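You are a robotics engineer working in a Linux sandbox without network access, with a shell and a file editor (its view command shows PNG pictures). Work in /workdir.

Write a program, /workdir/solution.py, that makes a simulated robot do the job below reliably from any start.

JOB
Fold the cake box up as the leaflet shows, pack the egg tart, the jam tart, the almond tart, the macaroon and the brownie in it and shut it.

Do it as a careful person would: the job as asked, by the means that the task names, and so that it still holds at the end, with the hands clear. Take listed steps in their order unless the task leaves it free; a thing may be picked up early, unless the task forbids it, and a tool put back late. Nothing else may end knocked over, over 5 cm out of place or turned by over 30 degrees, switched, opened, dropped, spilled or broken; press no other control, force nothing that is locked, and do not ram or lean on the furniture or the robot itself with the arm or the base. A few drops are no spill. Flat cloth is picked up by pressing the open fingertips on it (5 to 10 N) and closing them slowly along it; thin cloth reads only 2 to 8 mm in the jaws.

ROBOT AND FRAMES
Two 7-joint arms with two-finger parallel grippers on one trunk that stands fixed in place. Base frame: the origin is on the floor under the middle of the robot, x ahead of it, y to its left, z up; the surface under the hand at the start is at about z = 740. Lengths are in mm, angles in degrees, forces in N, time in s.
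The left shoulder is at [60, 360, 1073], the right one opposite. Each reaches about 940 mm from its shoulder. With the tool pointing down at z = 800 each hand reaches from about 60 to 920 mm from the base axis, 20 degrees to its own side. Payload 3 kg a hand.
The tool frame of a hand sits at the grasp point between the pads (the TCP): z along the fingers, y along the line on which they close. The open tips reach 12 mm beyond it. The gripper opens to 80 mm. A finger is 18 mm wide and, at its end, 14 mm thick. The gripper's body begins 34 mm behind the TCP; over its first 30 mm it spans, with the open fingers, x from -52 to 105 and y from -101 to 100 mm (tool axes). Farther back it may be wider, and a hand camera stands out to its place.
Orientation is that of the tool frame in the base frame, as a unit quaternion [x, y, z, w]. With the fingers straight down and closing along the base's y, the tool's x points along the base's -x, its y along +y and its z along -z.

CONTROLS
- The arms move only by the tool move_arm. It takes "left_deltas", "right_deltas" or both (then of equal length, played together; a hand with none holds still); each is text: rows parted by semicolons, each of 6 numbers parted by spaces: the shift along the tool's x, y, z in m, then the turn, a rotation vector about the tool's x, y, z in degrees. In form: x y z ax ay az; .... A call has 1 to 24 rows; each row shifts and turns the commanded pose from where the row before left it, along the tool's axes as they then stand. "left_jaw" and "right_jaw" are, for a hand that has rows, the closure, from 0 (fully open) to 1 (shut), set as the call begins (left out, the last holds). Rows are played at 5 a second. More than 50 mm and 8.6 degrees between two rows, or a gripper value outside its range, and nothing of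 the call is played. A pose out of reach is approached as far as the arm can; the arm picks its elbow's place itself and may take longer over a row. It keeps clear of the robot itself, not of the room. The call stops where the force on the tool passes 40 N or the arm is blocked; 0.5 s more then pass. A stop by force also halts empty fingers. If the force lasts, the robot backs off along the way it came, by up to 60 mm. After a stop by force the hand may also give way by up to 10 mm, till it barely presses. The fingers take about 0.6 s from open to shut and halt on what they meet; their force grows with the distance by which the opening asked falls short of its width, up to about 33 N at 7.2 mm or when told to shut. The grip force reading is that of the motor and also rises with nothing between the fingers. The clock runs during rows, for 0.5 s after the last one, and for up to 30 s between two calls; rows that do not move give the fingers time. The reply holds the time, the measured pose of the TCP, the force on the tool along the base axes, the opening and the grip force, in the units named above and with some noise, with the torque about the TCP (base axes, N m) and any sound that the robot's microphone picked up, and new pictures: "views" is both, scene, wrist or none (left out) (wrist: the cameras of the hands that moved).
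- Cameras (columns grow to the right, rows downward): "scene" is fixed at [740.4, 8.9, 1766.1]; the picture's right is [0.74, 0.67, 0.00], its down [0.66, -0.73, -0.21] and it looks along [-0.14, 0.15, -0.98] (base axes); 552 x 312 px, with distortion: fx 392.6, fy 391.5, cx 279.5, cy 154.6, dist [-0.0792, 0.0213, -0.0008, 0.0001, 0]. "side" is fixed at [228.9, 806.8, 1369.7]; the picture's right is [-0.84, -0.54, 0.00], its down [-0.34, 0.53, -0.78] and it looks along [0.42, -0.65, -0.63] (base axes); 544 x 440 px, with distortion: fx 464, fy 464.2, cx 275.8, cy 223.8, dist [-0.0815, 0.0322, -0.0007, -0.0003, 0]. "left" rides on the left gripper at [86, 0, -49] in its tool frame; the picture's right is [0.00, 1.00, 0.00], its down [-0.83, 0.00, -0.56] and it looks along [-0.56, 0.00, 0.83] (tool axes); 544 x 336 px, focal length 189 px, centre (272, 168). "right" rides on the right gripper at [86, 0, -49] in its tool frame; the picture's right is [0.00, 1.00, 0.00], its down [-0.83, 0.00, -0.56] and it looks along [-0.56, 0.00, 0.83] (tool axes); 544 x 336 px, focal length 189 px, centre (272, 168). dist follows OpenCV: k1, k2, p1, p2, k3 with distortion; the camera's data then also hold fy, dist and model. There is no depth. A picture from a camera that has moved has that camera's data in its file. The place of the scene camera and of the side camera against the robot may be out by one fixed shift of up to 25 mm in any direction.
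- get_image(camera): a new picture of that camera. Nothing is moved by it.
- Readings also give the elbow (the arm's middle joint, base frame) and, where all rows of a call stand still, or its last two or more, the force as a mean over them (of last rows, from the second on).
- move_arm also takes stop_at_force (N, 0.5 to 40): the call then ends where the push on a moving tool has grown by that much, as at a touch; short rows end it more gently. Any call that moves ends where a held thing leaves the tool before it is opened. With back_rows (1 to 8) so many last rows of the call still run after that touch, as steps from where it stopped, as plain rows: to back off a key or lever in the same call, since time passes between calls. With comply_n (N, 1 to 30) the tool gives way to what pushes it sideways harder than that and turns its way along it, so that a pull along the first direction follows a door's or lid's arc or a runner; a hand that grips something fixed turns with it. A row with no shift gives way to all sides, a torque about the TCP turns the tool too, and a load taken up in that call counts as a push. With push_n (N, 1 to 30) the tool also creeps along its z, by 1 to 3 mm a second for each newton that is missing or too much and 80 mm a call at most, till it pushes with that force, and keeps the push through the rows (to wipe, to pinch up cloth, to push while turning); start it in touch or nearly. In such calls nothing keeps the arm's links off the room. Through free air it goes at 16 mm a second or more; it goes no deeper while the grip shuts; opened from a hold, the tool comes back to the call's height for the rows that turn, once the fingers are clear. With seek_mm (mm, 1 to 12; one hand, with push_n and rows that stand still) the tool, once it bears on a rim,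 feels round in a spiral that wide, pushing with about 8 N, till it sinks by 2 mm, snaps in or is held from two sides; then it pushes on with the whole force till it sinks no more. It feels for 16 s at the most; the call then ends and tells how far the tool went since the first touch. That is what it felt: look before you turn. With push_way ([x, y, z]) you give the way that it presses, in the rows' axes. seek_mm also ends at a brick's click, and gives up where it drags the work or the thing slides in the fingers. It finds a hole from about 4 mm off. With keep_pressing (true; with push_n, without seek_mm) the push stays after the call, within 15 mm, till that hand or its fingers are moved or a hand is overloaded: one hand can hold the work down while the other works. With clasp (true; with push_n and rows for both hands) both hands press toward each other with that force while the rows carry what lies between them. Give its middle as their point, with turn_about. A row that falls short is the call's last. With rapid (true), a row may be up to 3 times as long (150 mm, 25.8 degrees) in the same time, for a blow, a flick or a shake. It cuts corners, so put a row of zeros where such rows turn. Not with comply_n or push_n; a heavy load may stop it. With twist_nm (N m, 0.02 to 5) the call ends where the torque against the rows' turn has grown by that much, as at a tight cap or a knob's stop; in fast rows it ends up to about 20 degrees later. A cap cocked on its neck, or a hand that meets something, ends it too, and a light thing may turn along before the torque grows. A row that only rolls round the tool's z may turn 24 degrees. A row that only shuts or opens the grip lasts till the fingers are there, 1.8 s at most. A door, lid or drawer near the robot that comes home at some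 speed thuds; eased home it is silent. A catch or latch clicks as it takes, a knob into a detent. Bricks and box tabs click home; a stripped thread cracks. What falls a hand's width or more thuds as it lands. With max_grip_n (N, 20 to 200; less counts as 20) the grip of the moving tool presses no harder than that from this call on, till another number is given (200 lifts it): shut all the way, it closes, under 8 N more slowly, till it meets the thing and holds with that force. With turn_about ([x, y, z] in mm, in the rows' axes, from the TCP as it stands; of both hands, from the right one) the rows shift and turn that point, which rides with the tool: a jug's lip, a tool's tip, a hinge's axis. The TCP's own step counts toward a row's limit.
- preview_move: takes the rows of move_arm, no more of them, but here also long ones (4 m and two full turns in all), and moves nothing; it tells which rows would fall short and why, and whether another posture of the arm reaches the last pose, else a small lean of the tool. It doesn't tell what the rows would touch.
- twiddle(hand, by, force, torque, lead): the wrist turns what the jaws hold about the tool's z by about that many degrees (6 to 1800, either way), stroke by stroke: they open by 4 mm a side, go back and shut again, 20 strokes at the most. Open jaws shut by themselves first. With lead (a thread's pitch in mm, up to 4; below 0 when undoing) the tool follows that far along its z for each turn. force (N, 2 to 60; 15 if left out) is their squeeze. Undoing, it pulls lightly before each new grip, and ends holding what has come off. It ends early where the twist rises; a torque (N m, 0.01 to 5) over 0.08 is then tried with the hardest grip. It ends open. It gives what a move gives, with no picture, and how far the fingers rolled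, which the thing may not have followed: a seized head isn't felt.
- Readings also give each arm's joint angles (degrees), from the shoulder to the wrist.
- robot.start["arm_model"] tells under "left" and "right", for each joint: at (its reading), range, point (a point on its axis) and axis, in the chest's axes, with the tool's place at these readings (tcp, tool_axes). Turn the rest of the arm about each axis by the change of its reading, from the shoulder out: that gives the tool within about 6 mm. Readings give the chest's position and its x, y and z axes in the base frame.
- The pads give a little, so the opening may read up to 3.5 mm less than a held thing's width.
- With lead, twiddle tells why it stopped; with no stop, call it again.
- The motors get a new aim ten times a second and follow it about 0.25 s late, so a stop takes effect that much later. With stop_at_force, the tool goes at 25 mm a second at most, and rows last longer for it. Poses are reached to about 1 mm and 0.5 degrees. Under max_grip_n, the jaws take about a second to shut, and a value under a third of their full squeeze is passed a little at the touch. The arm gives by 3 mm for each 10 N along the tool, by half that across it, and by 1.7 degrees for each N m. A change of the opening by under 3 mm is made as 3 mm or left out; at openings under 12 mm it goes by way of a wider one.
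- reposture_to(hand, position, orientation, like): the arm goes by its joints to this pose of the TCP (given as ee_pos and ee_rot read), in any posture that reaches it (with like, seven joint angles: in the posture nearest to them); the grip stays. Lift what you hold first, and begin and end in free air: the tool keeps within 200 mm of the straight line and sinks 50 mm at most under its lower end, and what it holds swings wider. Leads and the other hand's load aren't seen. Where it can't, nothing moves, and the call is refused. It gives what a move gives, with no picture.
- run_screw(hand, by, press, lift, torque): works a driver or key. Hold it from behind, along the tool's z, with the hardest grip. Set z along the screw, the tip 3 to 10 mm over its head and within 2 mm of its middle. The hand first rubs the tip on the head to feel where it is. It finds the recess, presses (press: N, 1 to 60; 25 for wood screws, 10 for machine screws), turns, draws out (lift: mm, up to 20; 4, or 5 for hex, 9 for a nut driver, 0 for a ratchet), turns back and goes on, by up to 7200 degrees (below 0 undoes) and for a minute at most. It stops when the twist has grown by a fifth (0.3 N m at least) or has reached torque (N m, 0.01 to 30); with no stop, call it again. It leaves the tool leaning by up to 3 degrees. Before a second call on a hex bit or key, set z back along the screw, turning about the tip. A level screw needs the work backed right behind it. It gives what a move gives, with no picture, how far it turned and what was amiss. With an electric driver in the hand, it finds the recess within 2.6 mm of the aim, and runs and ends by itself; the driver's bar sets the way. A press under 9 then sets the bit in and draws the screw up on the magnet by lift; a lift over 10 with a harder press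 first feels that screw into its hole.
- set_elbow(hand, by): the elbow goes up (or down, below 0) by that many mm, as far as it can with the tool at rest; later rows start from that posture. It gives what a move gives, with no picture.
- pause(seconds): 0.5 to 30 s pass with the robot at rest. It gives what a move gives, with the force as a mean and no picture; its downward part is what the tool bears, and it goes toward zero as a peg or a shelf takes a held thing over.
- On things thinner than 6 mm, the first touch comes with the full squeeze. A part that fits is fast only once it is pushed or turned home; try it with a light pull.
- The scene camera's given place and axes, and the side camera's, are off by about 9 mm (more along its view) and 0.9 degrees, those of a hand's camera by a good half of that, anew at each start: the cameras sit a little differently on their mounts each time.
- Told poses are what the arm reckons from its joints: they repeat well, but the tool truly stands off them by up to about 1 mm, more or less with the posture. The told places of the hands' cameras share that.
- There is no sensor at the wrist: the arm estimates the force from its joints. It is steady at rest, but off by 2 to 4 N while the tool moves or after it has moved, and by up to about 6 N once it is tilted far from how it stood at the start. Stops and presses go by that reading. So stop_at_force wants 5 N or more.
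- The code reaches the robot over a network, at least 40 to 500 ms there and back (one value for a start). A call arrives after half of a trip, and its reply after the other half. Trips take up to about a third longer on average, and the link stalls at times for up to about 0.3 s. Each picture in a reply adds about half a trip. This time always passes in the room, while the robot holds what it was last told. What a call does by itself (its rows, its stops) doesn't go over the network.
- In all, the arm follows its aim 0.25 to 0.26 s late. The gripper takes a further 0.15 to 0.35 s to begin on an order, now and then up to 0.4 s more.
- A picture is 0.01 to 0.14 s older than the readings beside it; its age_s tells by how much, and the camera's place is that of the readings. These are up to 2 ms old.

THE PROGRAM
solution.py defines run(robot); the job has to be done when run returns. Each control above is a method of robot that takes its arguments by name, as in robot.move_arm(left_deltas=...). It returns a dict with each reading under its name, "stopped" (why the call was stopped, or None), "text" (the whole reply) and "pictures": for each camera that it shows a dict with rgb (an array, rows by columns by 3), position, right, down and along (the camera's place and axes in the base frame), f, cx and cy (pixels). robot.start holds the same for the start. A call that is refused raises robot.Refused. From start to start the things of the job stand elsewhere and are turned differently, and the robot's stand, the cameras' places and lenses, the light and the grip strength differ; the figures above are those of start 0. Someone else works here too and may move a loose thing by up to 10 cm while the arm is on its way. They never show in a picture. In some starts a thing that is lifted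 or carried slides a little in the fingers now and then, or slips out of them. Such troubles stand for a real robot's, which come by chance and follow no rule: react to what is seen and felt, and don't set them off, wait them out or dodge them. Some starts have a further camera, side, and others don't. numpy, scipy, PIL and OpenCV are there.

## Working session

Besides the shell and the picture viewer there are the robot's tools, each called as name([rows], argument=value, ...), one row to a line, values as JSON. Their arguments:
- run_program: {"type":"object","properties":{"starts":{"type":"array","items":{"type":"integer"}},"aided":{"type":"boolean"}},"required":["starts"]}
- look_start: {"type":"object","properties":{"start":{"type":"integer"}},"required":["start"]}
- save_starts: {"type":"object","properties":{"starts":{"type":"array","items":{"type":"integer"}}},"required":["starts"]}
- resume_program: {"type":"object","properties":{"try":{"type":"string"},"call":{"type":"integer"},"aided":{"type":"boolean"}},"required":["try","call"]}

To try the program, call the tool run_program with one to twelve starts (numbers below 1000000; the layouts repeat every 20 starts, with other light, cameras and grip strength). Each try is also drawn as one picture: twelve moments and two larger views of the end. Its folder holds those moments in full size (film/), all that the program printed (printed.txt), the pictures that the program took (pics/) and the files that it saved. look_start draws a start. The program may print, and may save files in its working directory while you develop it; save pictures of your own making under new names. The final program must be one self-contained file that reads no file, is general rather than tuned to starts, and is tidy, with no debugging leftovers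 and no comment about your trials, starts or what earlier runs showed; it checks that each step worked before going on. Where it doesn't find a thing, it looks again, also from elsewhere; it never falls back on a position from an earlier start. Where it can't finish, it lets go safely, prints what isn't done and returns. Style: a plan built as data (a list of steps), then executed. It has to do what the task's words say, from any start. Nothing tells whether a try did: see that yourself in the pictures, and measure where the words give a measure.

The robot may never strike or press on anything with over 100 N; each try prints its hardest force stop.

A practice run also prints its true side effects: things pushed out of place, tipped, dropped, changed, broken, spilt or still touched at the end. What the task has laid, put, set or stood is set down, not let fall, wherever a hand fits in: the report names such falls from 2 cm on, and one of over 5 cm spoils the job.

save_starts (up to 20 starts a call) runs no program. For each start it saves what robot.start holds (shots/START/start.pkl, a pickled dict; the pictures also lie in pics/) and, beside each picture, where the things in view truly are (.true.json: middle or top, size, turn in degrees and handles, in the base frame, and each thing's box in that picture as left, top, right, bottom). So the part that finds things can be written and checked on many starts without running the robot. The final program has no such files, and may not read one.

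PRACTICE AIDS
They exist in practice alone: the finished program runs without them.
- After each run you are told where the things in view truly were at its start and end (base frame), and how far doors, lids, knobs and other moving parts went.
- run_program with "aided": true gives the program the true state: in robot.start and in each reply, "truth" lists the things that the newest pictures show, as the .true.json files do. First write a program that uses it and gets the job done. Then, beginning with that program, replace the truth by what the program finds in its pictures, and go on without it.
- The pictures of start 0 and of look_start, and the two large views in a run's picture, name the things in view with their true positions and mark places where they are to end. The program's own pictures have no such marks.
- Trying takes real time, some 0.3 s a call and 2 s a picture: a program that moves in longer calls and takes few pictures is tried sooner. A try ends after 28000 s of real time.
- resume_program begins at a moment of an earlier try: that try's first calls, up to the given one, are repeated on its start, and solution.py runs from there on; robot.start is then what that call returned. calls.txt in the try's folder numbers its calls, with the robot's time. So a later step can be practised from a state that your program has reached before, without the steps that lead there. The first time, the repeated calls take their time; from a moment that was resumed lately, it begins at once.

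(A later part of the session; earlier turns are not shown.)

```bash
cd /workdir && cat src/a_head.py src/b_model.py
```

```text
"""Fold the cake box, pack the five pastries in it and shut it.

Lengths are in mm, angles in degrees, forces in N. The box frame lies on the table under the
middle of the base: x across the box (the left side is at -x), y toward the lid, z up.
"""
from collections import namedtuple
from contextlib import suppress
from itertools import product

import cv2
import numpy as np
from scipy.spatial.transform import Rotation

X, Y, Z = np.eye(3)
TABLE = 740.0
Pose = namedtuple("Pose", "p R")


class Trouble(Exception):
    """A step did not work."""


# ---------------------------------------------------------------- geometry

def sin(angle):
    return np.sin(np.radians(angle))


def cos(angle):
    return np.cos(np.radians(angle))


def vec(*values):
    return np.array(values, float)


def unit(v):
    return v / np.maximum(np.linalg.norm(v, axis=-1, keepdims=True), 1e-9)


def heading(angle):
    return vec(cos(angle), sin(angle), 0)


def turn(axis, angle):
    return cv2.Rodrigues(np.radians(angle) * unit(axis))[0]


def wrap(angle, period=360):
    return (angle + period / 2) % period - period / 2


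# ---------------------------------------------------------------- the box as hinged panels

HALF_CARD = 1.5


def mirrored(outline):
    flipped = [(-x, y) for x, y in outline]
    return flipped[1::-1] + flipped[:1:-1]


SIDE = [(86.5, 88.2), (86.5, -88.2), (134.5, -88.2), (134.5, 88.2)]
FRONT_EAR = [(132.5, -88.2), (90, -88.2), (90, -147.8), (122.5, -147.8), (132.5, -128)]
BACK_EAR = [(90, 88.2), (132.5, 88.2), (132.5, 123.5), (122.5, 143.4), (90, 143.4)]
WING = [(82.1, 306), (82.1, 146), (90, 147.5), (99.3, 154), (106.3, 162), (114.6, 175),
        (122.1, 190.5), (122.1, 290)]

# name: (parent, convex outline on the flat blank, counter-clockwise, beginning with the hinge)
PANELS = {
    "base": (None, [(-86.5, -91.6), (86.5, -91.6), (86.5, 91.7), (-86.5, 91.7)]),
    "left side": ("base", mirrored(SIDE)),
    "right side": ("base", SIDE),
    "left front ear": ("left side", mirrored(FRONT_EAR)),
    "right front ear": ("right side", FRONT_EAR),
    "left back ear": ("left side", mirrored(BACK_EAR)),
    "right back ear": ("right side", BACK_EAR),
    "front wall": ("base", [(88, -91.6), (-88, -91.6), (-88, -139.5), (88, -139.5)]),
    "wall top": ("front wall", [(84, -139.5), (-84, -139.5), (-84, -146.3), (84, -146.3)]),
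    "inner wall": ("wall top", [(83.6, -146.3), (-83.6, -146.3), (-80.8, -192.3), (80.8, -192.3)]),
    "back wall": ("base", [(-86.2, 91.7), (86.2, 91.7), (86.2, 139.7), (-86.2, 139.7)]),
    "lid": ("back wall", [(-82.1, 139.7), (82.1, 139.7), (82.1, 312), (-82.1, 312)]),
    "left lid wing": ("lid", mirrored(WING)),
    "right lid wing": ("lid", WING),
    "lid flap": ("lid", [(-77.7, 312), (77.7, 312), (65.9, 352.1), (-65.9, 352.1)]),
}
HINGES = list(PANELS)[1:]


class Panel:
    """A panel's outline as half-planes and as a row of sample points."""

    def __init__(self, name):
        self.parent, outline = PANELS[name]
        corners = np.c_[np.array(outline, float), np.zeros(len(outline))]
        sides = np.roll(corners, -1, axis=0) - corners
        self.pivot, self.axis = corners[0], unit(sides[0])
        self.normals = unit(np.cross(sides, Z))
        self.offsets = np.sum(self.normals * corners, axis=1)
        counts = (np.linalg.norm(sides, axis=1) // 5).astype(int)
        index = np.repeat(np.arange(len(corners)), counts)
        share = np.concatenate([(np.arange(n) + 1) / (n + 1) for n in counts])
        self.points = corners[index] + share[:, None] * sides[index]
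        self.outward = self.normals[index]
        self.cut = np.full(len(index), self.parent is not None) & (index > 0)
        for parent, other in PANELS.values():
            if parent == name:
                a, b = vec(*other[0], 0), vec(*other[1], 0)
                self.cut &= np.linalg.norm(np.cross(self.points - a, unit(b - a)), axis=1) > 0.5


MODEL = {name: Panel(name) for name in PANELS}


def frame_of(state):
    return Pose(vec(state["x"], state["y"], state["z"]), turn(Z, state["yaw"]))


def panel_frames(state):
    """For each panel, the pose that takes points of the flat blank to the base frame."""
    frame = frame_of(state)
    frames = {"base": Pose(frame.p + HALF_CARD * Z, frame.R)}
    for name in HINGES:
        panel = MODEL[name]
        p, R = frames[panel.parent]
        fold = turn(panel.axis, state[name])
        frames[name] = Pose(p + R @ (panel.pivot - fold @ panel.pivot), R @ fold)
    return frames


def first_card(frames, eye, points, skip):
    """How far the sight line to each point runs before it meets card; the point lies at 1."""
    nearest = np.full(len(points), np.inf)
    for name, (p, R) in frames.items():
        if name != skip:
            start, way = (eye - p) @ R, (points - eye) @ R
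            reach = -start[2] / np.where(np.abs(way[:, 2]) < 1e-9, 1e-9, way[:, 2])
            spot = start + reach[:, None] * way
            inside = np.all(spot @ MODEL[name].normals.T < MODEL[name].offsets + 1, axis=1)
            nearest = np.where(inside & (reach > 0), np.minimum(nearest, reach), nearest)
    return nearest


# ---------------------------------------------------------------- pictures

MOUNT = {hand: [f"{hand} camera {i}" for i in range(6)] for hand in ("left", "right")}


def lookup(image, pixels):
    flat = pixels.reshape(-1, 2).astype(np.float32)
    padded = np.resize(flat, (len(flat) // 1000 + 1, 1000, 2))
    values = cv2.remap(image, padded, None, cv2.INTER_LINEAR, borderMode=cv2.BORDER_REPLICATE)
    values = values.reshape(-1, *image.shape[2:])[:len(flat)]
    return values.reshape(pixels.shape[:-1] + image.shape[2:])


class View:
    """A hand camera's picture. The state holds the correction of the camera's mount."""

    def __init__(self, hand, picture, tool, opening):
        self.hand, self.tool, self.opening = hand, tool, opening
        self.rgb = np.asarray(picture["rgb"], np.float32)
        self.pale = self.rgb @ np.float32([0, 0.25, 0.75]) + 12
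        self.golden = np.maximum(self.rgb @ np.float32([0.7, 0.5, -0.9]), 0) + 25
        self.dark = 4000 / (self.rgb @ np.float32([0.6, 0.4, 0]) + 12)
        self.told = Pose(vec(*picture["position"]),
                         np.array([picture[k] for k in ("right", "down", "along")], float).T)
        self.focal, self.centre = picture["f"], vec(picture["cx"], picture["cy"]) - 0.5

    def camera(self, state):
        mount = vec(*(state[key] for key in MOUNT[self.hand]))
        return Pose(self.told.p + self.told.R @ mount[:3],
                    self.told.R @ cv2.Rodrigues(np.radians(mount[3:]))[0])

    def project(self, state, points):
        p, R = self.camera(state)
        local = (points - p) @ R
        return local[..., :2] / np.maximum(local[..., 2:], 1) * self.focal + self.centre

    def shows(self, state, points):
        """Which points fall into the picture and are not behind the hand's own fingers."""
        u, v = np.moveaxis(self.project(state, points), -1, 0)
        rows, columns = self.pale.shape
        seen = (u > 5) & (u < columns - 6) & (v > 5) & (v < rows - 24)
        eye = (self.camera(state).p - self.tool.p) @ self.tool.R
        way = (points - self.tool.p) @ self.tool.R - eye
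        for level in (-11, 11):
            reach = (level - eye[0]) / np.minimum(way[..., 0], -1e-6)
            aside = np.abs(eye[1] + reach * way[..., 1]) - self.opening / 2
            depth = eye[2] + reach * way[..., 2]
            seen &= ~((reach < 1) & (depth < 17) & (aside > -5) & (aside < 32))
        return seen


# A shape is a function of a state and a view. It gives the points at which an image of that view
# should fall along the normals; locate tells where these points lie for another state.
Edges = namedtuple("Edges", "image locate pixels normals")


def edges_in(state, view, image, locate, along, across):
    points = locate(state)
    pixels = view.project(state, points)
    normals = unit(view.project(state, points + along) - pixels)[:, ::-1] * (1, -1)
    side = np.sum(normals * (view.project(state, points + across) - pixels), axis=1)
    return Edges(image, locate, pixels, normals * np.sign(side)[:, None])


def card(names, outline_only=False):
    """The shape of these panels: their outline against the table, and their brown cut edges."""
    def shape(state, view):
        frames, eye = panel_frames(state), view.camera(state).p
        flats, alongs, acrosses = {}, [], []
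        for name in names:
            panel, (p, R) = MODEL[name], frames[name]
            face = np.repeat([1.0, -1.0], len(panel.points))[:, None]
            flat = np.tile(panel.points, (2, 1)) + face * HALF_CARD * Z
            points, outward = p + flat @ R.T, np.tile(panel.outward, (2, 1)) @ R.T
            along, sight = np.cross(R[:, 2], outward), unit(points - eye)
            facing = -np.sum(sight * face * R[:, 2], axis=1)
            cut_in_view = np.tile(panel.cut, 2) & (np.sum(sight * outward, axis=1) < -0.35)
            across = unit(np.cross(along, sight))
            darker = np.where(cut_in_view[:, None], -face * R[:, 2], outward)
            across *= np.sign(np.sum(across * darker, axis=1))[:, None]
            probes = np.concatenate([points + k * across for k in (0, 2.5, 5, -3)])
            here, near, far, behind = first_card(frames, eye, probes, name).reshape(4, -1)
            keep = (facing > 0.12) & np.isinf(near) & np.isinf(far)
            if not outline_only:
                keep |= cut_in_view & ((facing > 0.08) | np.isfinite(behind))
            keep &= (here > 0.985) & view.shows(state, points)
            flats[name] = flat[keep]
            alongs.append(along[keep])
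            acrosses.append(across[keep])

        def locate(trial):
            moved = panel_frames(trial)
            return np.vstack([moved[name].p + flats[name] @ moved[name].R.T for name in names])
        return edges_in(state, view, view.pale, locate, np.vstack(alongs), np.vstack(acrosses))
    return shape


def rigid_edges(state, view, image, points, outward):
    """The level edges of a rigid thing, given in its own frame."""
    p, R = frame_of(state)
    keep = view.shows(state, p + points @ R.T)

    def locate(trial):
        return frame_of(trial).p + points[keep] @ frame_of(trial).R.T
    across = outward[keep] @ R.T
    return edges_in(state, view, image, locate, np.cross(Z, across), across)


def find_steps(edges, span):
    """Along each normal: the offset of the likeliest fall in the image, and its relative size."""
    offsets = np.arange(-span - 1.5, span + 1.51, 0.5)
    spots = edges.pixels[:, None] + offsets[None, :, None] * edges.normals[:, None]
    tangent = (edges.normals[:, ::-1] * (1, -1))[:, None]
    profile = sum(lookup(edges.image, spots + k * tangent) for k in np.linspace(-3.5, 3.5, 6))
    fall, level = profile[:, :-4] - profile[:, 4:], profile[:, :-4] + profile[:, 4:]
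    offsets = offsets[2:-2]
    peak = (fall[:, 1:-1] >= fall[:, :-2]) & (fall[:, 1:-1] > fall[:, 2:])
    merit = (2 * fall / level)[:, 1:-1] * peak
    best = 1 + np.argmax(merit * np.exp(-0.5 * (offsets[1:-1] / span) ** 2), axis=1)
    rows = np.arange(len(spots))
    a, b, c = (fall[rows, best + k] for k in (-1, 0, 1))
    shift = np.clip(0.5 * (a - c) / np.minimum(a - 2 * b + c, -1e-6), -0.5, 0.5)
    return offsets[best] + 0.5 * shift, merit[rows, best - 1]


def search_place(state, view, shape, span, yaw_span):
    """Shift and turn the thing in the state to where its edges best match the picture."""
    edges = shape(state, view)
    slope = np.dstack(np.gradient(cv2.GaussianBlur(np.log(edges.image), (0, 0), 3))[::-1])
    centre, best = frame_of(state).p, (-np.inf, 0, 0, 0)
    stride = 1 + len(edges.pixels) // 160
    points, normals = edges.locate(state)[::stride] - centre, edges.normals[::stride]
    grid = np.arange(-span, span + 1, 6.0)
    shifts = np.stack(np.meshgrid(grid, grid, [0.0]), axis=-1).reshape(-1, 1, 3)
    for yaw in np.arange(-yaw_span, yaw_span + 1, 2.5):
        moved = centre + points @ turn(Z, yaw).T + shifts
        turned = normals @ turn(Z, yaw)[:2, :2]
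        fall = -np.sum(lookup(slope, view.project(state, moved)) * turned, axis=-1)
        merit = np.sum(np.clip(fall, -0.012, 0.035) * view.shows(state, moved), axis=1)
        best = max(best, (merit.max(), *shifts[merit.argmax(), 0, :2], yaw))
    for key, change in zip(("x", "y", "yaw"), best[1:]):
        state[key] += change


def search_values(state, views, shape, ranges, span=1.5):
    """Set these entries of the state to the values at which the shape best matches."""
    def merit(values):
        trial, total = {**state, **dict(zip(ranges, values))}, 0
        for view in views:
            offset, size = find_steps(shape(trial, view), span)
            total += np.sum(np.minimum(size, 0.4) * np.exp(-(offset / span) ** 2) - 0.08)
        return total
    state.update(zip(ranges, max(product(*ranges.values()), key=merit)))


def fit(state, views, shape, free, spans=(8, 4, 2, 2)):
    """Refine the free entries of the state (name: expected error) on the shape's edges."""
    keys, spread = list(free), vec(*free.values())
    prior = vec(*(state[key] for key in keys))
    for span in spans:
        edges = [shape(state, view) for view in views]
        offset, size = np.hstack([find_steps(each, span) for each in edges])

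        def misses(values):
            trial = {**state, **dict(zip(keys, values))}
            return np.hstack([np.sum((view.project(trial, e.locate(trial)) - e.pixels) * e.normals, 1)
                              for view, e in zip(views, edges)]) - offset

        values = vec(*(state[key] for key in keys))
        miss, trust = misses(values), np.clip((size - 0.04) / 0.12, 0, 1)
        jacobian = np.array([misses(values + d) - miss for d in 0.01 * np.eye(len(keys))]).T / 0.01
        step = np.zeros(len(keys))
        for scale in span * vec(1, 0.6, 0.4, 0.3, 0.25, 0.25):
            weight = trust / (1 + ((miss + jacobian @ step) / scale) ** 2) ** 2
            step = -np.linalg.solve(jacobian.T * weight @ jacobian + np.diag(spread ** -2),
                                    jacobian.T * weight @ miss + (values - prior) / spread ** 2)
        state.update(zip(keys, values + step))


def agreement(state, views, shape, least=20):
    """The share of the shape's expected edge points that the pictures show."""
    offset, size = np.hstack([find_steps(shape(state, view), 2) for view in views])
    return np.sum((np.abs(offset) < 1.3) & (size > 0.06)) / max(len(size), least)
```

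```bash
cd /workdir && cat src/c_scene.py src/d_arms.py src/e_poses.py src/g_plan.py
```

```text
# ---------------------------------------------------------------- the table's edge and the pastries

def table_edge(state, view):
    along = np.arange(-300.0, 301, 8)[:, None] * Y
    return rigid_edges(state, view, view.golden, along, np.tile(-X, (len(along), 1)))


def find_table_edge(state, views):
    """The base x of the table's near edge."""
    edge = {**state, "yaw": 0.0}
    ranges = {"x": np.arange(250, state["x"] - 60, 5.0), "yaw": (-4, -2, 0, 2, 4)}
    search_values(edge, views, table_edge, ranges, span=5)
    fit(edge, views, table_edge, {"x": 10, "yaw": 2})
    if agreement(edge, views, table_edge) < 0.6:
        raise Trouble("the table's edge is not to be seen")
    return edge["x"]


# A tint is log(red / green) and log(red / blue); a pastry has one at its middle and one around it.
# The slot is its place in the box, with the heading of the hand's camera that leaves the fingers room.
Pastry = namedtuple("Pastry", "width height grip tints slot")
PASTRIES = {
    "egg tart": Pastry(55, 21, 49.5, ((0.27, 1.25), (0.3, 1.3)), (-43, 5, 160)),
    "jam tart": Pastry(55, 21, 49.5, ((1.2, 1.25), (1.15, 1.25)), (40, 14, 203)),
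    "almond tart": Pastry(55, 21, 49.5, ((0.14, 0.45), (0.42, 1.15)), (-6, 53, 278)),
    "macaroon": Pastry(45, 18, 43, ((0.17, 0.62), (0.18, 0.65)), (-28, -49, 248)),
    "brownie": Pastry(42, 22, 39.5, ((0.3, 0.45), (0.3, 0.45)), (32, -44, 240)),
}
BOARD = TABLE + 10
CIRCLE = np.array([heading(angle) for angle in range(0, 360, 10)])


def outline(name):
    """The shape of a pastry whose foot is in the state: its rim, or the brownie's silhouette."""
    width, height = PASTRIES[name][:2]

    def rim(state, view):
        return rigid_edges(state, view, view.golden, width / 2 * CIRCLE + height * Z, CIRCLE)

    def block(state, view):
        p, R = frame_of(state)
        outward = np.repeat(CIRCLE[::9], 9, axis=0)
        along = np.tile(np.linspace(-15, 15, 9), 4)[:, None] * np.cross(Z, outward)
        far_side = outward @ R.T @ (view.camera(state).p - p) < width / 2
        points = (width / 2 - 1) * outward + along + np.outer(np.where(far_side, height - 1, 1), Z)
        return rigid_edges(state, view, view.dark, points, outward)
    return block if name == "brownie" else rim


def ring(state, view, image, centres, radius):
    return lookup(image, view.project(state, centres[:, None] + radius * CIRCLE[::2]))


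def colour_match(state, view, name, feet):
    """How well the colours above each foot point suit the pastry, from 0 to 1."""
    width, height, _, tints, _ = PASTRIES[name]
    logs, tops = np.log(view.rgb + 10), feet + height * Z
    match = np.ones(len(feet))
    for share, tint in zip((0.15, 0.35), tints):
        miss = ring(state, view, logs[..., :1] - logs[..., 1:], tops, share * width) - tint
        miss /= 0.12 + 0.25 * tint[0], 0.2 + 0.2 * tint[1]
        match *= np.sqrt(np.mean(np.exp(-0.5 * np.sum(miss ** 2, axis=-1)), axis=1))
    if name == "brownie":
        darkness = np.median(ring(state, view, view.dark, tops, 0.25 * width), axis=1)
        match *= np.clip(np.log(darkness / np.median(view.dark)) / 0.3 - 0.7, 0, 1)
    return match


def likeness(state, view, name, feet):
    """The colour match, weighed by how well a thing of that size stands out all round."""
    width, height = PASTRIES[name][:2]
    image, inner, outer, level = ((view.dark, 0.4, 0.9, height / 2) if name == "brownie"
                                  else (view.golden, 0.45, 0.6, height))
    inside, outside = (ring(state, view, image, feet + level * Z, share * width)
                       for share in (inner, outer))
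    contrast = np.clip(np.percentile(np.log(inside / outside), 25, axis=1) / 0.2, 0, 1)
    return contrast * colour_match(state, view, name, feet)


def find_pastry(state, view, name, around, span, least=0.25):
    """The pastry as a state, if the view shows it within span of the point around, else None."""
    grid = np.arange(-span, span + 1, 3.0)
    feet = around + np.stack(np.meshgrid(grid, grid, [0.0]), axis=-1).reshape(-1, 3)
    feet = feet[view.shows(state, feet + 20 * Z)]
    merit, shape, found = likeness(state, view, name, feet), outline(name), []
    while len(found) < 4 and np.max(merit, initial=0) > 0.25:
        foot = feet[merit.argmax()]
        pastry = {**state, "x": foot[0], "y": foot[1], "z": foot[2], "yaw": 0.0}
        if name == "brownie":
            near = np.arange(-9, 10, 4.5)
            search_values(pastry, [view], shape, {"x": foot[0] + near, "y": foot[1] + near,
                                                  "yaw": np.arange(0, 90, 11.25)}, span=4)
        fit(pastry, [view], shape, {"x": 8, "y": 8, "z": 1, "yaw": 10}, (6, 4, 3, 2))
        suits = likeness(state, view, name, frame_of(pastry).p[None])[0]
        found.append((suits * agreement(pastry, [view], shape) ** 2, pastry))
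        merit[np.linalg.norm(feet - foot, axis=1) < 25] = 0
    score, pastry = max(found, key=lambda entry: entry[0], default=(0, None))
    return pastry if score > least else None


# ---------------------------------------------------------------- the arms

TIP, FINGER, PAD = 12.2, 14.0, 17.8  # tips beyond the TCP, a finger's thickness, a pad's height
SIDE_OF = {"left": 1, "right": -1}
SHOULDER = {hand: vec(60, 360 * side, TABLE) for hand, side in SIDE_OF.items()}


def attitude(camera, toward=X, lean=0):
    """The tool pointing down with its camera to one side, the wrist leaning toward another."""
    z = -(sin(lean) * toward + cos(lean) * Z)
    x = unit(camera - z * (camera @ z))
    return np.stack([x, np.cross(z, x), z], axis=1)


def tips_at(point, R):
    return Pose(point - TIP * R[:, 2], R)


def shifted(pose, by):
    return Pose(pose.p + by, pose.R)


def drawn_back(pose, distance):
    return shifted(pose, -distance * pose.R[:, 2])


def swung(pose, pivot, axis, angle):
    R = turn(axis, angle)
    return Pose(pivot + R @ (pose.p - pivot), R @ pose.R)


def swing_and_twist(hand, R):
    """The tool's lean as a rotation vector, and its turn within the range that the wrist has."""
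    swing = unit(np.cross(-Z, R[:, 2])) * np.degrees(np.arccos(np.clip(-R[2, 2], -1, 1)))
    x = Rotation.from_rotvec(-swing, degrees=True).apply(R[:, 0])
    middle = -45 * SIDE_OF[hand]
    return np.r_[swing, middle + wrap(np.degrees(np.arctan2(-x[1], -x[0])) - middle)]


def between(hand, start, end, step, swivel):
    """Evenly spaced poses from start to end, at most step mm and swivel degrees apart."""
    a, b = swing_and_twist(hand, start.R), swing_and_twist(hand, end.R)
    count = max(np.linalg.norm(end.p - start.p) / step, np.linalg.norm(b - a) / swivel, 1)
    poses = []
    for share in np.linspace(0, 1, int(np.ceil(count - 1e-6)) + 1)[1:]:
        angles = a + share * (b - a)
        R = Rotation.from_rotvec(angles[:3], degrees=True).as_matrix() @ turn(Z, angles[3])
        poses.append(Pose(start.p + share * (end.p - start.p), R @ attitude(-X)))
    return poses


def row(start, end):
    rotation = Rotation.from_matrix(start.R.T @ end.R).as_rotvec(degrees=True)
    return " ".join(f"{v:.6f}" for v in (*(start.R.T @ (end.p - start.p) / 1000), *rotation))


class Arms:
    """Moves the hands through poses in the base frame and keeps track of what they were told."""

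    def __init__(self, robot):
        self.robot, self.reply, self.clicks = robot, robot.start, 0
        self.aim = {hand: self.measured(hand) for hand in SIDE_OF}

    def measured(self, hand):
        return Pose(vec(*self.reply[f"{hand}_ee_pos"]),
                    Rotation.from_quat(self.reply[f"{hand}_ee_rot"]).as_matrix())

    def opening(self, hand):
        return self.reply[f"{hand}_opening"]

    def push(self, hand):
        return self.reply[f"{hand}_contact_force"][2]

    def view(self, hand):
        picture = self.robot.get_image(camera=hand)["pictures"][hand]
        return View(hand, picture, self.measured(hand), self.opening(hand))

    def move(self, hand, poses, opening=None, step=35, swivel=7):
        jaw = {} if opening is None else {f"{hand}_jaw": float(np.clip(1 - opening / 80, 0, 1))}
        interruptions = 0
        while poses:
            poses = [pose for start, end in zip([self.aim[hand], *poses], poses)
                     for pose in between(hand, start, end, step, swivel)]
            played, poses = poses[:24], poses[24:]
            rows = "; ".join(map(row, [self.aim[hand], *played], played))
            self.reply = self.robot.move_arm(**{f"{hand}_deltas": rows}, **jaw)
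            self.clicks += self.reply["text"].partition("heard:")[2].count("click")
            stopped, short = self.reply["stopped"], "out of reach" in self.reply["text"]
            self.aim[hand] = self.measured(hand) if stopped or short else played[-1]
            if stopped and "held thing" in stopped and interruptions < 4:
                # Soft food sets this stop off too; a picture later tells whether it is still held.
                here, interruptions = self.aim[hand], interruptions + 1
                gaps = [np.linalg.norm(p - here.p) + 100 * np.linalg.norm(R - here.R) for p, R in played]
                poses = played[int(np.argmin(gaps)):] + poses
            elif stopped or short:
                raise Trouble(f"the {hand} arm stopped: {stopped or 'out of reach'}")


# ---------------------------------------------------------------- hand poses in the box frame

# A flap is folded with the hand as a fork: the inner finger stands on the parent panel and pins it,
# the outer one hooks under the flap and drives it over as the jaws close and the wrist leans in.
# Card springs back by about two fifths, so each crease is bent past where it is to rest.
Fold = namedtuple("Fold", "hinge inward length camera stand leans")
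SIDE_LEANS = ((20, -2), (25, -2), (35, 2), (45, 6), (58, 12), (70, 16), (80, 20), (90, 23), (100, 26),
              (110, 28), (130, 26), (150, 21), (160, 15))
WIDE_LEANS = ((30, -2), (45, 2), (60, 7), (75, 13), (90, 19), (105, 23), (115, 24), (130, 24),
              (150, 20), (160, 14.7), (170, 7.8), (178, 1.8))
FOLDS = {
    "left side": Fold(vec(-86.5, 0, 0), X, 48, Y, 41, SIDE_LEANS),
    "right side": Fold(vec(86.5, 55, 0), -X, 48, Y, 41, SIDE_LEANS),
    "left lid wing": Fold(vec(-82.1, 240, 0), X, 40, -Y, 50, WIDE_LEANS),
    "right lid wing": Fold(vec(82.1, 240, 0), -X, 40, -Y, 50, WIDE_LEANS),
    "lid flap": Fold(vec(20, 312, 0), -Y, 40, -X, 50, WIDE_LEANS),
}
FRONT_HINGE, BACK_HINGE = vec(0, -91.6, HALF_CARD), vec(0, 91.7, HALF_CARD)
WALL, PINCH_HEIGHT, CLEAR_HEIGHT = 48.0, 41.0, 115.0


def fork_setting(fold, angle):
    """The lean and the opening at which the outer finger holds the flap at this angle."""
    lean = np.interp(angle, *zip(*fold.leans))
    heel, slope = FINGER * (lean > 0), angle - lean
    stand = fold.stand + heel
    rise = PAD * (slope < 90) + stand * sin(lean) + HALF_CARD * (cos(lean) + cos(slope))
    contact = min(fold.length, rise / sin(slope))
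    return lean, stand * cos(lean) + contact * cos(slope) + HALF_CARD * (sin(slope) - sin(lean)) - heel


def fork(fold, lean, opening):
    """The inner finger standing on the parent panel."""
    heel = FINGER * (lean > 0)
    across = cos(lean) * fold.inward - sin(lean) * Z
    foot = fold.hinge + (fold.stand + heel) * fold.inward + 2 * HALF_CARD * Z
    return tips_at(foot - (opening / 2 + heel) * across, attitude(fold.camera, fold.inward, lean))


def hook(fold, corner, lean):
    """The open hand with the upper corner of its outer pad at this point."""
    R = attitude(fold.camera, fold.inward, lean)
    return tips_at(corner + 40 * (cos(lean) * fold.inward - sin(lean) * Z) + PAD * R[:, 2], R)


def at_side(side, angle):
    """The shut left fingers on a side wall at this angle: on its outer face, then on its edge."""
    along, outward = vec(side * cos(angle), 0, sin(angle)), vec(side * sin(angle), 0, -cos(angle))
    reach, behind = (np.interp(angle, (118, 136), each) for each in ((42, WALL), (FINGER, 0)))
    contact = vec(86.5 * side, 25, HALF_CARD) + reach * along + HALF_CARD * outward
    return tips_at(contact + vec(behind * side, 0, 9 * sin(22)), attitude(Y, Y, 22))


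def at_ear(side, end, angle, gap=0):
    """Shut fingers on the outer face of an ear that stands at this angle."""
    along = vec(-side * sin(angle), end * cos(angle), 0)
    outward = vec(side * cos(angle), end * sin(angle), 0)
    offset = HALF_CARD + gap + np.abs(outward) @ (16, 9, 0)
    R = attitude(end * Y, end * Y, np.interp(angle, (0, 150), (10, 25)))
    return tips_at(vec(86.5 * side, 88.2 * end, 30) + 36 * along + offset * outward, R)


def under_panel(end, pivot, elevation, reach, lean):
    """Shut fingers, leaning out, on the outer face of a panel at the front (-1) or back (1)."""
    R = attitude(-end * Y, end * Y, lean)
    along = vec(0, end * cos(elevation), sin(elevation))
    outward = vec(0, end * sin(elevation), -cos(elevation))
    return tips_at(pivot + reach * along + (HALF_CARD + 9 * abs(outward @ R[:, 0])) * outward, R)


def lid_hinge(wall):
    return BACK_HINGE + WALL * vec(0, cos(wall), sin(wall))


def lid_sweep(x, keys):
    """Poses on the lid's outer face; a key is the back wall's angle, the lid's elevation,
    the distance from the lid's hinge and the hand's lean."""
    def pose(wall, elevation, reach, lean):
        return under_panel(1, lid_hinge(wall) + x * X, elevation, reach, lean)
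    poses = [pose(*keys[0])]
    for a, b in zip(keys, keys[1:]):
        count = 2 + int(np.linalg.norm(pose(*a).p - pose(*b).p) / 12)
        poses += [pose(*key) for key in np.linspace(a, b, count + 1)[1:]]
    return poses


def inside_lid(point, wall, elevation):
    """Where the middle of a fingertip is that rests on this point of the lid's inner face."""
    along, inward = vec(0, cos(elevation), sin(elevation)), vec(0, -sin(elevation), cos(elevation))
    return (lid_hinge(wall) + point[0] * X + (point[1] - BACK_HINGE[1] - WALL) * along
            + (HALF_CARD + 9 * sin(elevation)) * inward)


def astride_front(inner_y, z, opening):
    """The jaws astride the front wall, with the inner pad's lower edge at this place."""
    return tips_at(vec(0, inner_y - opening / 2, z), attitude(X))


def on_inner_wall(wall, elevation):
    """The y and z of the inner pad as it bears on the inner wall's outer face."""
    def along(angle):
        return vec(0, -cos(angle), sin(angle))
    point = (FRONT_HINGE + WALL * along(wall) + 6.8 * along((wall + elevation) / 2 + 17)
             + 38 * along(elevation) + HALF_CARD * along(elevation - 90))
    return point[1] - FINGER * np.clip((180 - elevation) / 40, 0, 1), point[2]


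# ---------------------------------------------------------------- the plan

Step = namedtuple("Step", "what action arguments")
EARS = ["left front ear", "right front ear", "right back ear", "left back ear"]
PLAN = [
    Step("find the blank, the table's edge and the pastries", Job.survey, ()),
    Step("fold up the left side", Job.fold_left_side, ()),
    Step("fold up the right side", Job.fold_right_side, ()),
    Step("slide the blank back onto the table", Job.move_to_work, ()),
    *(Step(f"set the {side} upright", Job.set_side_upright, (side,))
      for side in ("left side", "right side")),
    *(Step(f"fold in the {ear}", Job.fold_ear, (ear,)) for ear in EARS),
    Step("fold up the front wall", Job.raise_front, ()),
    Step("lock the inner wall's tabs", Job.lock_front, ()),
    Step("fold up the back wall", Job.raise_back, ()),
    *(Step(f"fold the {flap}", Job.fold_lid_flap, (flap,))
      for flap in ("left lid wing", "right lid wing", "lid flap")),
    Step("prop the lid on the left fingers", Job.prop_lid, ()),
    *(Step(f"pack the {name}", Job.pack, (name,)) for name in PASTRIES),
    Step("shut the lid", Job.shut, ()),
]
ATTEMPTS = 1


def carry_out(job, step):
    """Try a step a few times, letting go and looking afresh in between."""
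    for attempt in range(ATTEMPTS):
        try:
            if attempt:
                job.look_afresh()
            step.action(job, *step.arguments)
            return True
        except (Trouble, job.arms.robot.Refused) as trouble:
            print(f"Could not {step.what}: {trouble}")
            job.let_go()
    return False


def run(robot):
    job = Job(robot)
    for number, step in enumerate(PLAN):
        if not carry_out(job, step):
            print("Not done:", "; ".join(each.what for each in PLAN[number:]))
            return
    print("The box is folded, packed and shut.")
```

```bash
cd /workdir && sed -n 1,420p src/f_job.py
```

```text
# ---------------------------------------------------------------- the job

PLACE = {"x": 8, "y": 8, "yaw": 3}
FRONT = ["front wall", "wall top", "inner wall"]
LID = ["back wall", "lid", "left lid wing", "right lid wing", "lid flap"]
SPRING_BACK, FIRST_LIFT = 0.575, 138
# From the box's middle to the nearest pastry: for the flat blank, for a hand at its front, for the tray
BLANK_GAP, WORK_GAP, PACK_GAP = 275, 300, 170

# crease: (how far it is bent at first, how far at most, lowest, wanted and highest angle of rest)
Bend = namedtuple("Bend", "first most low wanted high")
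BENDS = {
    **dict.fromkeys(["left side", "right side"], Bend(155, 159, 82, 85, 97)),
    **dict.fromkeys(["left front ear", "right front ear"], Bend(163, 182, 77, 83, 100)),
    **dict.fromkeys(["left back ear", "right back ear"], Bend(176, 186, 84, 88, 100)),
    **dict.fromkeys(["left lid wing", "right lid wing"], Bend(162, 176, 89, 94, 110)),
    "lid flap": Bend(120, 150, 60, 68, 85),
}


def carried_by(hinge):
    """The panels that turn with a hinge."""
    return [hinge] + [name for child in HINGES if MODEL[child].parent == hinge
                      for name in carried_by(child)]


class Job:
    def __init__(self, robot):
        self.arms = Arms(robot)
        self.box = dict.fromkeys(["x", "y", "yaw", *HINGES, *MOUNT["left"], *MOUNT["right"]], 0.0)
        self.box["z"] = TABLE
        self.edge = self.board_side = None
        self.pastries = {}  # the foot point of each pastry that is not yet packed
        self.bent = {}  # how far each crease was last bent
        self.pinching = set()
        self.lid_propped = False

    # ------------------------------------------------------------ moving in the box frame

    def go(self, hand, *poses, **manner):
        p, R = frame_of(self.box)
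        self.arms.move(hand, [Pose(p + R @ pose.p, R @ pose.R) for pose in poses], **manner)

    def in_box_frame(self, pose):
        p, R = frame_of(self.box)
        return Pose(R.T @ (pose.p - p), R.T @ pose.R)

    def at(self, hand):
        return self.in_box_frame(self.arms.aim[hand])

    def travel(self, hand, pose, opening=None):
        """Go to the pose over the top of the tray."""
        here = self.at(hand)
        over = [shifted(each, (CLEAR_HEIGHT - each.p[2]) * Z) for each in (here, pose)
                if each.p[2] < CLEAR_HEIGHT]
        self.go(hand, *over, pose, opening=opening)

    def park(self, hand, distance=235):
        side = SIDE_OF[hand]
        place = Pose(vec(0, distance * side, 190), attitude(side * Y, side * Y, 15))
        if np.linalg.norm(self.at(hand).p - place.p) > 25:
            self.travel(hand, place)

    def pressed(self, hand, pose, depth):
        """The pose that presses straight down, at about 2 N a mm, as the arm gives."""
        outward = unit((pose.p - self.in_box_frame(Pose(SHOULDER[hand], pose.R)).p) * (1, 1, 0))
        return shifted(pose, -depth * (Z + 0.25 * outward))

    def pinch(self, hand, side, y, lean=20):
        """Take hold of a side wall from above."""
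        toward = SIDE_OF[hand] * Y
        grip = Pose(vec(side * 86.5, y, PINCH_HEIGHT), attitude(toward, toward, lean))
        self.travel(hand, drawn_back(grip, 45), opening=54)
        self.go(hand, grip, step=12)
        self.pinching.add(hand)
        self.go(hand, grip, grip, grip, grip, opening=0)

    def heave(self, hand, height):
        """Hold the pinched wall this far above the table; below 0, press it down."""
        here = self.at(hand)
        levels = [0, height] if height < 0 < here.p[2] - PINCH_HEIGHT - 3 else [height]
        self.go(hand, *(shifted(here, (PINCH_HEIGHT + z - here.p[2]) * Z) for z in levels), step=6)

    def slide(self, hand, x, y, yaw=0):
        """Slide the box by its pinched wall."""
        self.heave(hand, 1)
        grip = self.at(hand)
        self.box.update(x=x, y=y, yaw=yaw)
        self.go(hand, grip, step=10, swivel=2)

    def unpinch(self, hand):
        self.pinching.discard(hand)
        self.go(hand, self.at(hand), opening=40)
        self.go(hand, drawn_back(self.at(hand), 60), step=20)

    def let_go(self):
        """Put down what is held and take both hands clear."""
        for hand in ("right", "left"):
            self.arms.aim[hand] = self.arms.measured(hand)
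            for move in (self.release, self.park):
                with suppress(Trouble, self.arms.robot.Refused):
                    move(hand)
        self.lid_propped = False

    def release(self, hand):
        if hand in self.pinching:
            self.heave(hand, 0)
            self.unpinch(hand)
        elif self.at(hand).p[2] < CLEAR_HEIGHT:
            opening = self.arms.opening(hand)
            self.go(hand, self.at(hand), opening=min(opening + 20, 80) if opening > 10 else None)
            self.go(hand, drawn_back(self.at(hand), 70), step=12)

    # ------------------------------------------------------------ looking

    def picture(self, hand, x, y, z, camera=-X):
        self.travel(hand, Pose(vec(x, y, z), attitude(camera)))
        view = self.arms.view(hand)
        self.arms.aim[hand] = self.arms.measured(hand)
        return view

    def look(self, y=0, hand="left", **moved):
        """Find the box again; each keyword is a range in which a hinge may now stand."""
        self.look_for(y, hand, {name.replace("_", " "): span for name, span in moved.items()})

    def look_for(self, y, hand, moved):
        loose = {name for hinge in moved for name in carried_by(hinge)}
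        steady = card([name for name in PANELS if name not in loose])
        for offset in (vec(0, 0, 0), vec(-30, 20 * SIDE_OF[hand], 70), vec(40, 0, 110)):
            view = self.picture(hand, *(vec(-45, y, self.headroom(y)) + offset))
            for lost in (False, True):
                box = dict(self.box)
                if lost:
                    search_place(box, view, steady, 120, 30)
                fit(box, [view], steady, PLACE, (10, 6, 3, 2))
                for hinges in self.search_order(moved):
                    ranges = {h: np.arange(moved[h][0], moved[h][1] + 1, 3.0 * len(hinges))
                              for h in hinges}
                    search_values(box, [view], card(carried_by(hinges[0])), ranges, 1.5 * len(hinges))
                bent = {hinge: 4 for hinge in HINGES if box[hinge] != 0 or hinge in moved}
                fit(box, [view], card(PANELS), {**PLACE, **bent}, (5, 3, 2, 2))
                if agreement(box, [view], card(PANELS), least=100) > 0.7:
                    self.box = box
                    return view
        raise Trouble("the box is not to be made out")

    @staticmethod
    def search_order(moved):
        """The moved hinges in groups; those that follow each other closely are searched together."""
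        pairs = [pair for pair in (("front wall", "inner wall"), ("back wall", "lid"))
                 if set(pair) <= set(moved)]
        return pairs + [(hinge,) for hinge in moved if not any(hinge in pair for pair in pairs)]

    def headroom(self, y):
        """A height for the looking hand that is clear of the lid."""
        frames = panel_frames(self.box)
        points = np.vstack([frames[name].p + MODEL[name].points @ frames[name].R.T for name in LID])
        points = (points - frame_of(self.box).p) @ frame_of(self.box).R
        return max(165, np.max(points[np.abs(points[:, 1] - y) < 150, 2], initial=0) + 50)

    def find_blank(self):
        """Find the flat blank under the left hand, or else from further places."""
        blank = card(PANELS, outline_only=True)
        for place in (None, vec(480, 230, 1090), vec(600, 100, 1090), vec(450, 60, 1090)):
            if place is not None:
                self.arms.move("left", [Pose(place, attitude(-X))])
            view = self.arms.view("left")
            box = {**self.box, "x": view.tool.p[0] + 60, "y": view.tool.p[1] - 60, "yaw": 0.0}
            search_place(box, view, card(PANELS), 240, 40)
            fit(box, [view], blank, {**PLACE, **mount_errors("left")}, (12, 8, 4, 2))
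            if agreement(box, [view], blank, least=100) > 0.6:
                self.box.update({key: box[key] for key in PLACE})
                return
        raise Trouble("the blank is not to be seen")

    def survey(self):
        """Calibrate both hand cameras on the blank; find the table's edge and the pastries."""
        self.find_blank()
        self.park("right")
        left = [self.picture("left", *place) for place in
                ((-40, 150, 230, Y), (-60, 80, 230, -X), (-40, 30, 230, -Y))]
        self.park("left")
        right = [self.picture("right", *place) for place in ((-70, -170, 210, -Y), (-80, -160, 190, -X))]
        blank = card(PANELS, outline_only=True)
        fit(self.box, left + right, blank, {**PLACE, **mount_errors("left"), **mount_errors("right")},
            (16, 12, 8, 4, 2, 2))
        if min(agreement(self.box, views, blank) for views in (left, right)) < 0.65:
            raise Trouble("the pictures of the blank do not agree")
        self.edge = find_table_edge(self.box, left[::2])
        self.find_pastries()
        self.board_side = max(foot[1] for foot in self.pastries.values())
        self.park("right")

    def find_pastries(self):
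        for x, y in ((-130, -260), (-30, -260), (-220, -260), (-100, -380)):
            place = vec(self.box["x"] + x, self.box["y"] + y, TABLE + 270)
            self.travel("right", self.in_box_frame(Pose(place, attitude(-X))))
            view = self.arms.view("right")
            for name in set(PASTRIES) - set(self.pastries):
                pastry = find_pastry(self.box, view, name, vec(place[0] + 90, place[1], BOARD), 220, 0.4)
                if pastry and all(np.linalg.norm(frame_of(pastry).p - foot) > 38
                                  for foot in self.pastries.values()):
                    self.pastries[name] = frame_of(pastry).p
            if len(self.pastries) == len(PASTRIES):
                return
        raise Trouble(f"not to be seen: {', '.join(set(PASTRIES) - set(self.pastries))}")

    # ------------------------------------------------------------ creases

    def next_bend(self, name):
        """How far to bend this crease now, or None if it rests where it should."""
        bend, rest = BENDS[name], self.box[name]
        if rest > bend.high:
            raise Trouble(f"the {name} stands at {rest:.0f} degrees")
        if rest >= bend.low:
            return None
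        if rest < 0.65 * bend.wanted or name not in self.bent:
            return bend.first
        return min(self.bent[name] + (bend.wanted - rest) / SPRING_BACK, bend.most)

    def stand_fork(self, hand, fold, lean, opening, depth):
        lever = (opening / 2 + FINGER * (lean > 0)) * cos(lean) - TIP * sin(lean)
        return self.pressed(hand, fork(fold, lean + 0.0032 * depth * lever, opening), depth)

    def drive_over(self, hand, fold, start, top):
        """With the fork standing and wide open, bend the flap to the top angle and let it back."""
        lean_now, opening = fork_setting(fold, start)[0], 80
        for angle in (*np.arange(start, top), top):
            lean, wanted = fork_setting(fold, angle)
            if opening - wanted >= 3.3 or abs(lean - lean_now) > 3 or angle == top:
                lean_now, opening = lean, wanted if opening - wanted >= 3.1 else opening
                self.go(hand, self.stand_fork(hand, fold, lean, opening, 8.5),
                        opening=opening, step=8, swivel=4)
        self.go(hand, self.stand_fork(hand, fold, lean_now, opening, 4), step=3)
        for angle in np.linspace(top, SPRING_BACK * top - 14, 5)[1:]:
            lean, opening = fork_setting(fold, angle)
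            self.go(hand, self.stand_fork(hand, fold, lean, opening, 4), opening=opening, step=12)
        self.go(hand, *(shifted(self.at(hand), z * Z) for z in (4, 8, 14, 30, 55, 80)))

    def lift_hooked(self, hand, fold, top):
        """The outer finger is under the flap's edge: stand the fork up and bend the flap."""
        self.go(hand, hook(fold, fold.hinge - (fold.length - 8.5) * fold.inward + 23 * Z, -10),
                step=3, swivel=3)
        self.go(hand, self.stand_fork(hand, fold, -2, 80, 8), step=2, swivel=2)
        self.drive_over(hand, fold, fold.leans[0][0] + 3, top)

    def bend_further(self, name, top):
        """Come down astride a flap that already stands, and bend it further."""
        fold = FOLDS[name]
        start = max(self.box[name] - 12, 45)
        lean = fork_setting(fold, start)[0]
        self.travel("left", shifted(fork(fold, lean, 80), 55 * Z - 6 * fold.inward), opening=80)
        self.go("left", shifted(fork(fold, lean, 80), 8 * Z - 6 * fold.inward), step=15)
        self.go("left", self.stand_fork("left", fold, lean, 80, 10), step=3)
        self.drive_over("left", fold, start, top)

    def settle(self, name, bend):
        """Call bend with a growing top angle until the crease rests where it should."""
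        for _ in range(3):
            top = self.next_bend(name)
            if top is None or top == self.bent.get(name) == BENDS[name].most:
                break
            bend(top)
            self.bent[name] = top
        if self.next_bend(name) and self.box[name] < BENDS[name].low - 5:
            raise Trouble(f"the {name} springs back to {self.box[name]:.0f} degrees")

    # ------------------------------------------------------------ the sides

    def place(self, gap):
        """The x, y and yaw of the box this far from the pastries, within reach of both arms."""
        y = max(self.board_side + gap, 110)
        x = np.clip(640 - 0.4 * y, self.edge + 100, self.edge + 170)
        stretch = np.linalg.norm((vec(x, y, TABLE) - SHOULDER["right"]))
        return x, y, -np.clip((stretch - 750) / 4, 0, 24)

    def drag_to_edge(self):
        """Drag the blank by the fingertips until the left side juts out over the table's edge."""
        for _ in range(5):
            dx = self.edge + 14 + 86.5 * cos(self.box["yaw"]) - self.box["x"]
            dy = self.place(BLANK_GAP)[1] - self.box["y"]
            if -5 < dx < 4 and abs(dy) < 15:
                return
            way = np.array([(np.clip(dx, -abs(dy), 0), dy, 0), (dx, dy, 0)]) @ frame_of(self.box).R / 0.94
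            press = tips_at(vec(0, 65, 3), attitude(Y))
            self.travel("left", shifted(press, 10 * Z), opening=0)
            self.go("left", shifted(press, -5 * Z), step=3)
            self.go("left", *(shifted(press, each - 5 * Z) for each in way), step=10)
            self.go("left", shifted(self.at("left"), 20 * Z), step=7)
            self.box.update(x=self.box["x"] + dx, y=self.box["y"] + dy)
            self.look(60)
        raise Trouble("the blank does not follow the fingers")

    def fold_left_side(self):
        name = "left side"
        if self.box[name] > 50:
            return
        self.drag_to_edge()
        near = np.linalg.norm(frame_of(self.box).p - SHOULDER["left"]) < 440
        hand, other = ("right", "left") if near else ("left", "right")
        fold = FOLDS[name]
        if near:
            fold = fold._replace(hinge=fold.hinge - 55 * Y, camera=-Y)
        rim = fold.hinge - fold.length * fold.inward - 5.5 * Z
        self.park(other)
        self.travel(hand, shifted(hook(fold, rim - 9 * X, -20), 30 * Z), opening=80)
        self.go(hand, hook(fold, rim - 9 * X, -20), hook(fold, rim + 7 * X, -20), step=7)
        self.go(hand, self.stand_fork(hand, fold, -19, 80, 10), step=2.5)
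        self.go(hand, self.stand_fork(hand, fold, -2, 80, 10), step=2.5, swivel=2)
        self.drive_over(hand, fold, 23, FIRST_LIFT)
        self.park("right")
        self.look(left_side=(0, 110))
        if self.box[name] < 55:
            raise Trouble("the left side is not up")

    def fold_right_side(self):
        """Tip the blank over the table's edge, so that a finger gets under the far side."""
        name, overhang = "right side", 40
        if self.box[name] > 50:
            return
        self.park("left")
        self.pinch("right", -1, -20)
        self.slide("right", self.edge + 86.5 - overhang, self.place(BLANK_GAP)[1])
        self.box["left side"] = 90.0
        self.look(230)
        fold, grip = FOLDS[name], self.at("right")
        pivot = vec(self.edge - self.box["x"], 0, 0)
        rim = Pose(fold.hinge + (fold.length - 6) * X, grip.R)
        lever = rim.p[0] + 6 - pivot[0]
        high, low = np.degrees(46 / lever), np.degrees(28 / lever)
        under = hook(fold, swung(rim, pivot, -Y, low).p, -28)
        self.travel("left", shifted(under, 25 * X + 70 * Z), opening=80)
        self.go("right", swung(shifted(grip, -Z), pivot, -Y, high), step=3, swivel=3)
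        self.go("left", shifted(under, 25 * X), step=15)
        self.go("left", under, step=6)
        self.go("right", swung(shifted(grip, -Z), pivot, -Y, low - 1), step=3, swivel=3)
        self.unpinch("right")
        self.park("right")
        self.lift_hooked("left", fold, FIRST_LIFT)
        self.look(left_side=(60, 110), right_side=(0, 110))
        if self.box[name] < 55:
            raise Trouble("the right side is not up")

    def move_to_work(self):
        place = self.place(WORK_GAP)
        self.park("left")
        self.pinch("right", -1, -20)
        self.slide("right", *place)
        self.unpinch("right")
        self.park("right")
        self.look()
        if np.linalg.norm(frame_of(self.box).p[:2] - place[:2]) > 15:
            raise Trouble("the blank did not come along")

    def set_side_upright(self, name):
        """The right hand holds the opposite wall, the left one pushes this one over."""
        side = -1 if "left" in name else 1

        def bend(top):
            self.park("left")
            self.pinch("right", -side, -58, lean=25)
            self.heave("right", -7)
            start = self.box[name] - 14
            self.travel("left", shifted(at_side(side, start), 35 * Z), opening=0)
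            self.go("left", at_side(side, start), step=12)
            self.go("left", *(at_side(side, angle) for angle in (*np.arange(start, top, 6), top, top)))
            self.go("left", *(at_side(side, angle) for angle in np.linspace(top, 78, 9)[1:]),
                    *(shifted(at_side(side, 78), z * Z) for z in (12, 35, 65)))
            self.unpinch("right")
            self.park("right")
            self.look_for(0, "left", {name: (50, 110)})
        self.settle(name, bend)

    # ------------------------------------------------------------ the ears and the front

    def fold_ear(self, name):
        """One hand holds the side wall, the other sweeps the ear round."""
        side, end = -1 if "left" in name else 1, -1 if "front" in name else 1
        worker, holder = ("right", "left") if end < 0 else ("left", "right")

        def bend(top):
            self.park(worker)
            self.pinch(holder, side, 70 if end < 0 else -58)
            self.heave(holder, -3)
            start = self.box[name] - 35
            self.travel(worker, shifted(at_ear(side, end, start, gap=8), 30 * Z), opening=0)
            self.go(worker, at_ear(side, end, start, gap=8), step=15)
            self.go(worker, *(at_ear(side, end, angle) for angle in (*np.arange(start, top, 10), top, top)))
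            self.go(worker, *(at_ear(side, end, angle) for angle in np.linspace(top, 100, 6)[1:]),
                    *(shifted(at_ear(side, end, 100), z * Z) for z in (10, 25, 50, 75)))
            if worker == "right":
                self.park("right")
            self.unpinch(holder)
            self.park("right")
            self.look_for(0, "left", {name: (0, 120)})
        self.settle(name, bend)

    def raise_front(self):
        """Raise the front wall and roll its top and the inner wall over, without locking them."""
        if self.box["front wall"] > 78:
            return
        self.park("right")
        self.pinch("left", -1, 35)
        x, start = -62, max(self.box["front wall"] - 30, 20)
        entry = under_panel(-1, FRONT_HINGE + x * X, start, 80, 45)
        if self.box["front wall"] < 30:
            entry = tips_at(vec(x, -180, 19), entry.R)
            self.heave("left", 55)
        self.travel("right", drawn_back(entry, 50), opening=0)
        self.go("right", entry, step=8)
        self.heave("left", -6)
        self.go("right", *(under_panel(-1, FRONT_HINGE + x * X, angle, 80, min(37 + 0.4 * angle, 50))
                           for angle in np.arange(start, 89, 4)))
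        top = vec(x, -89, 50)
        for first, last in ((90, 185), (185, 205), (205, 225)):
            self.go("right", *(under_panel(-1, top + 0.2 * (angle - 90) * X, angle, 36,
                                           np.interp(angle, (90, 220), (50, 35)))
                               for angle in np.arange(first, last + 1, 5)))
            if self.arms.push("right") > 15:
```

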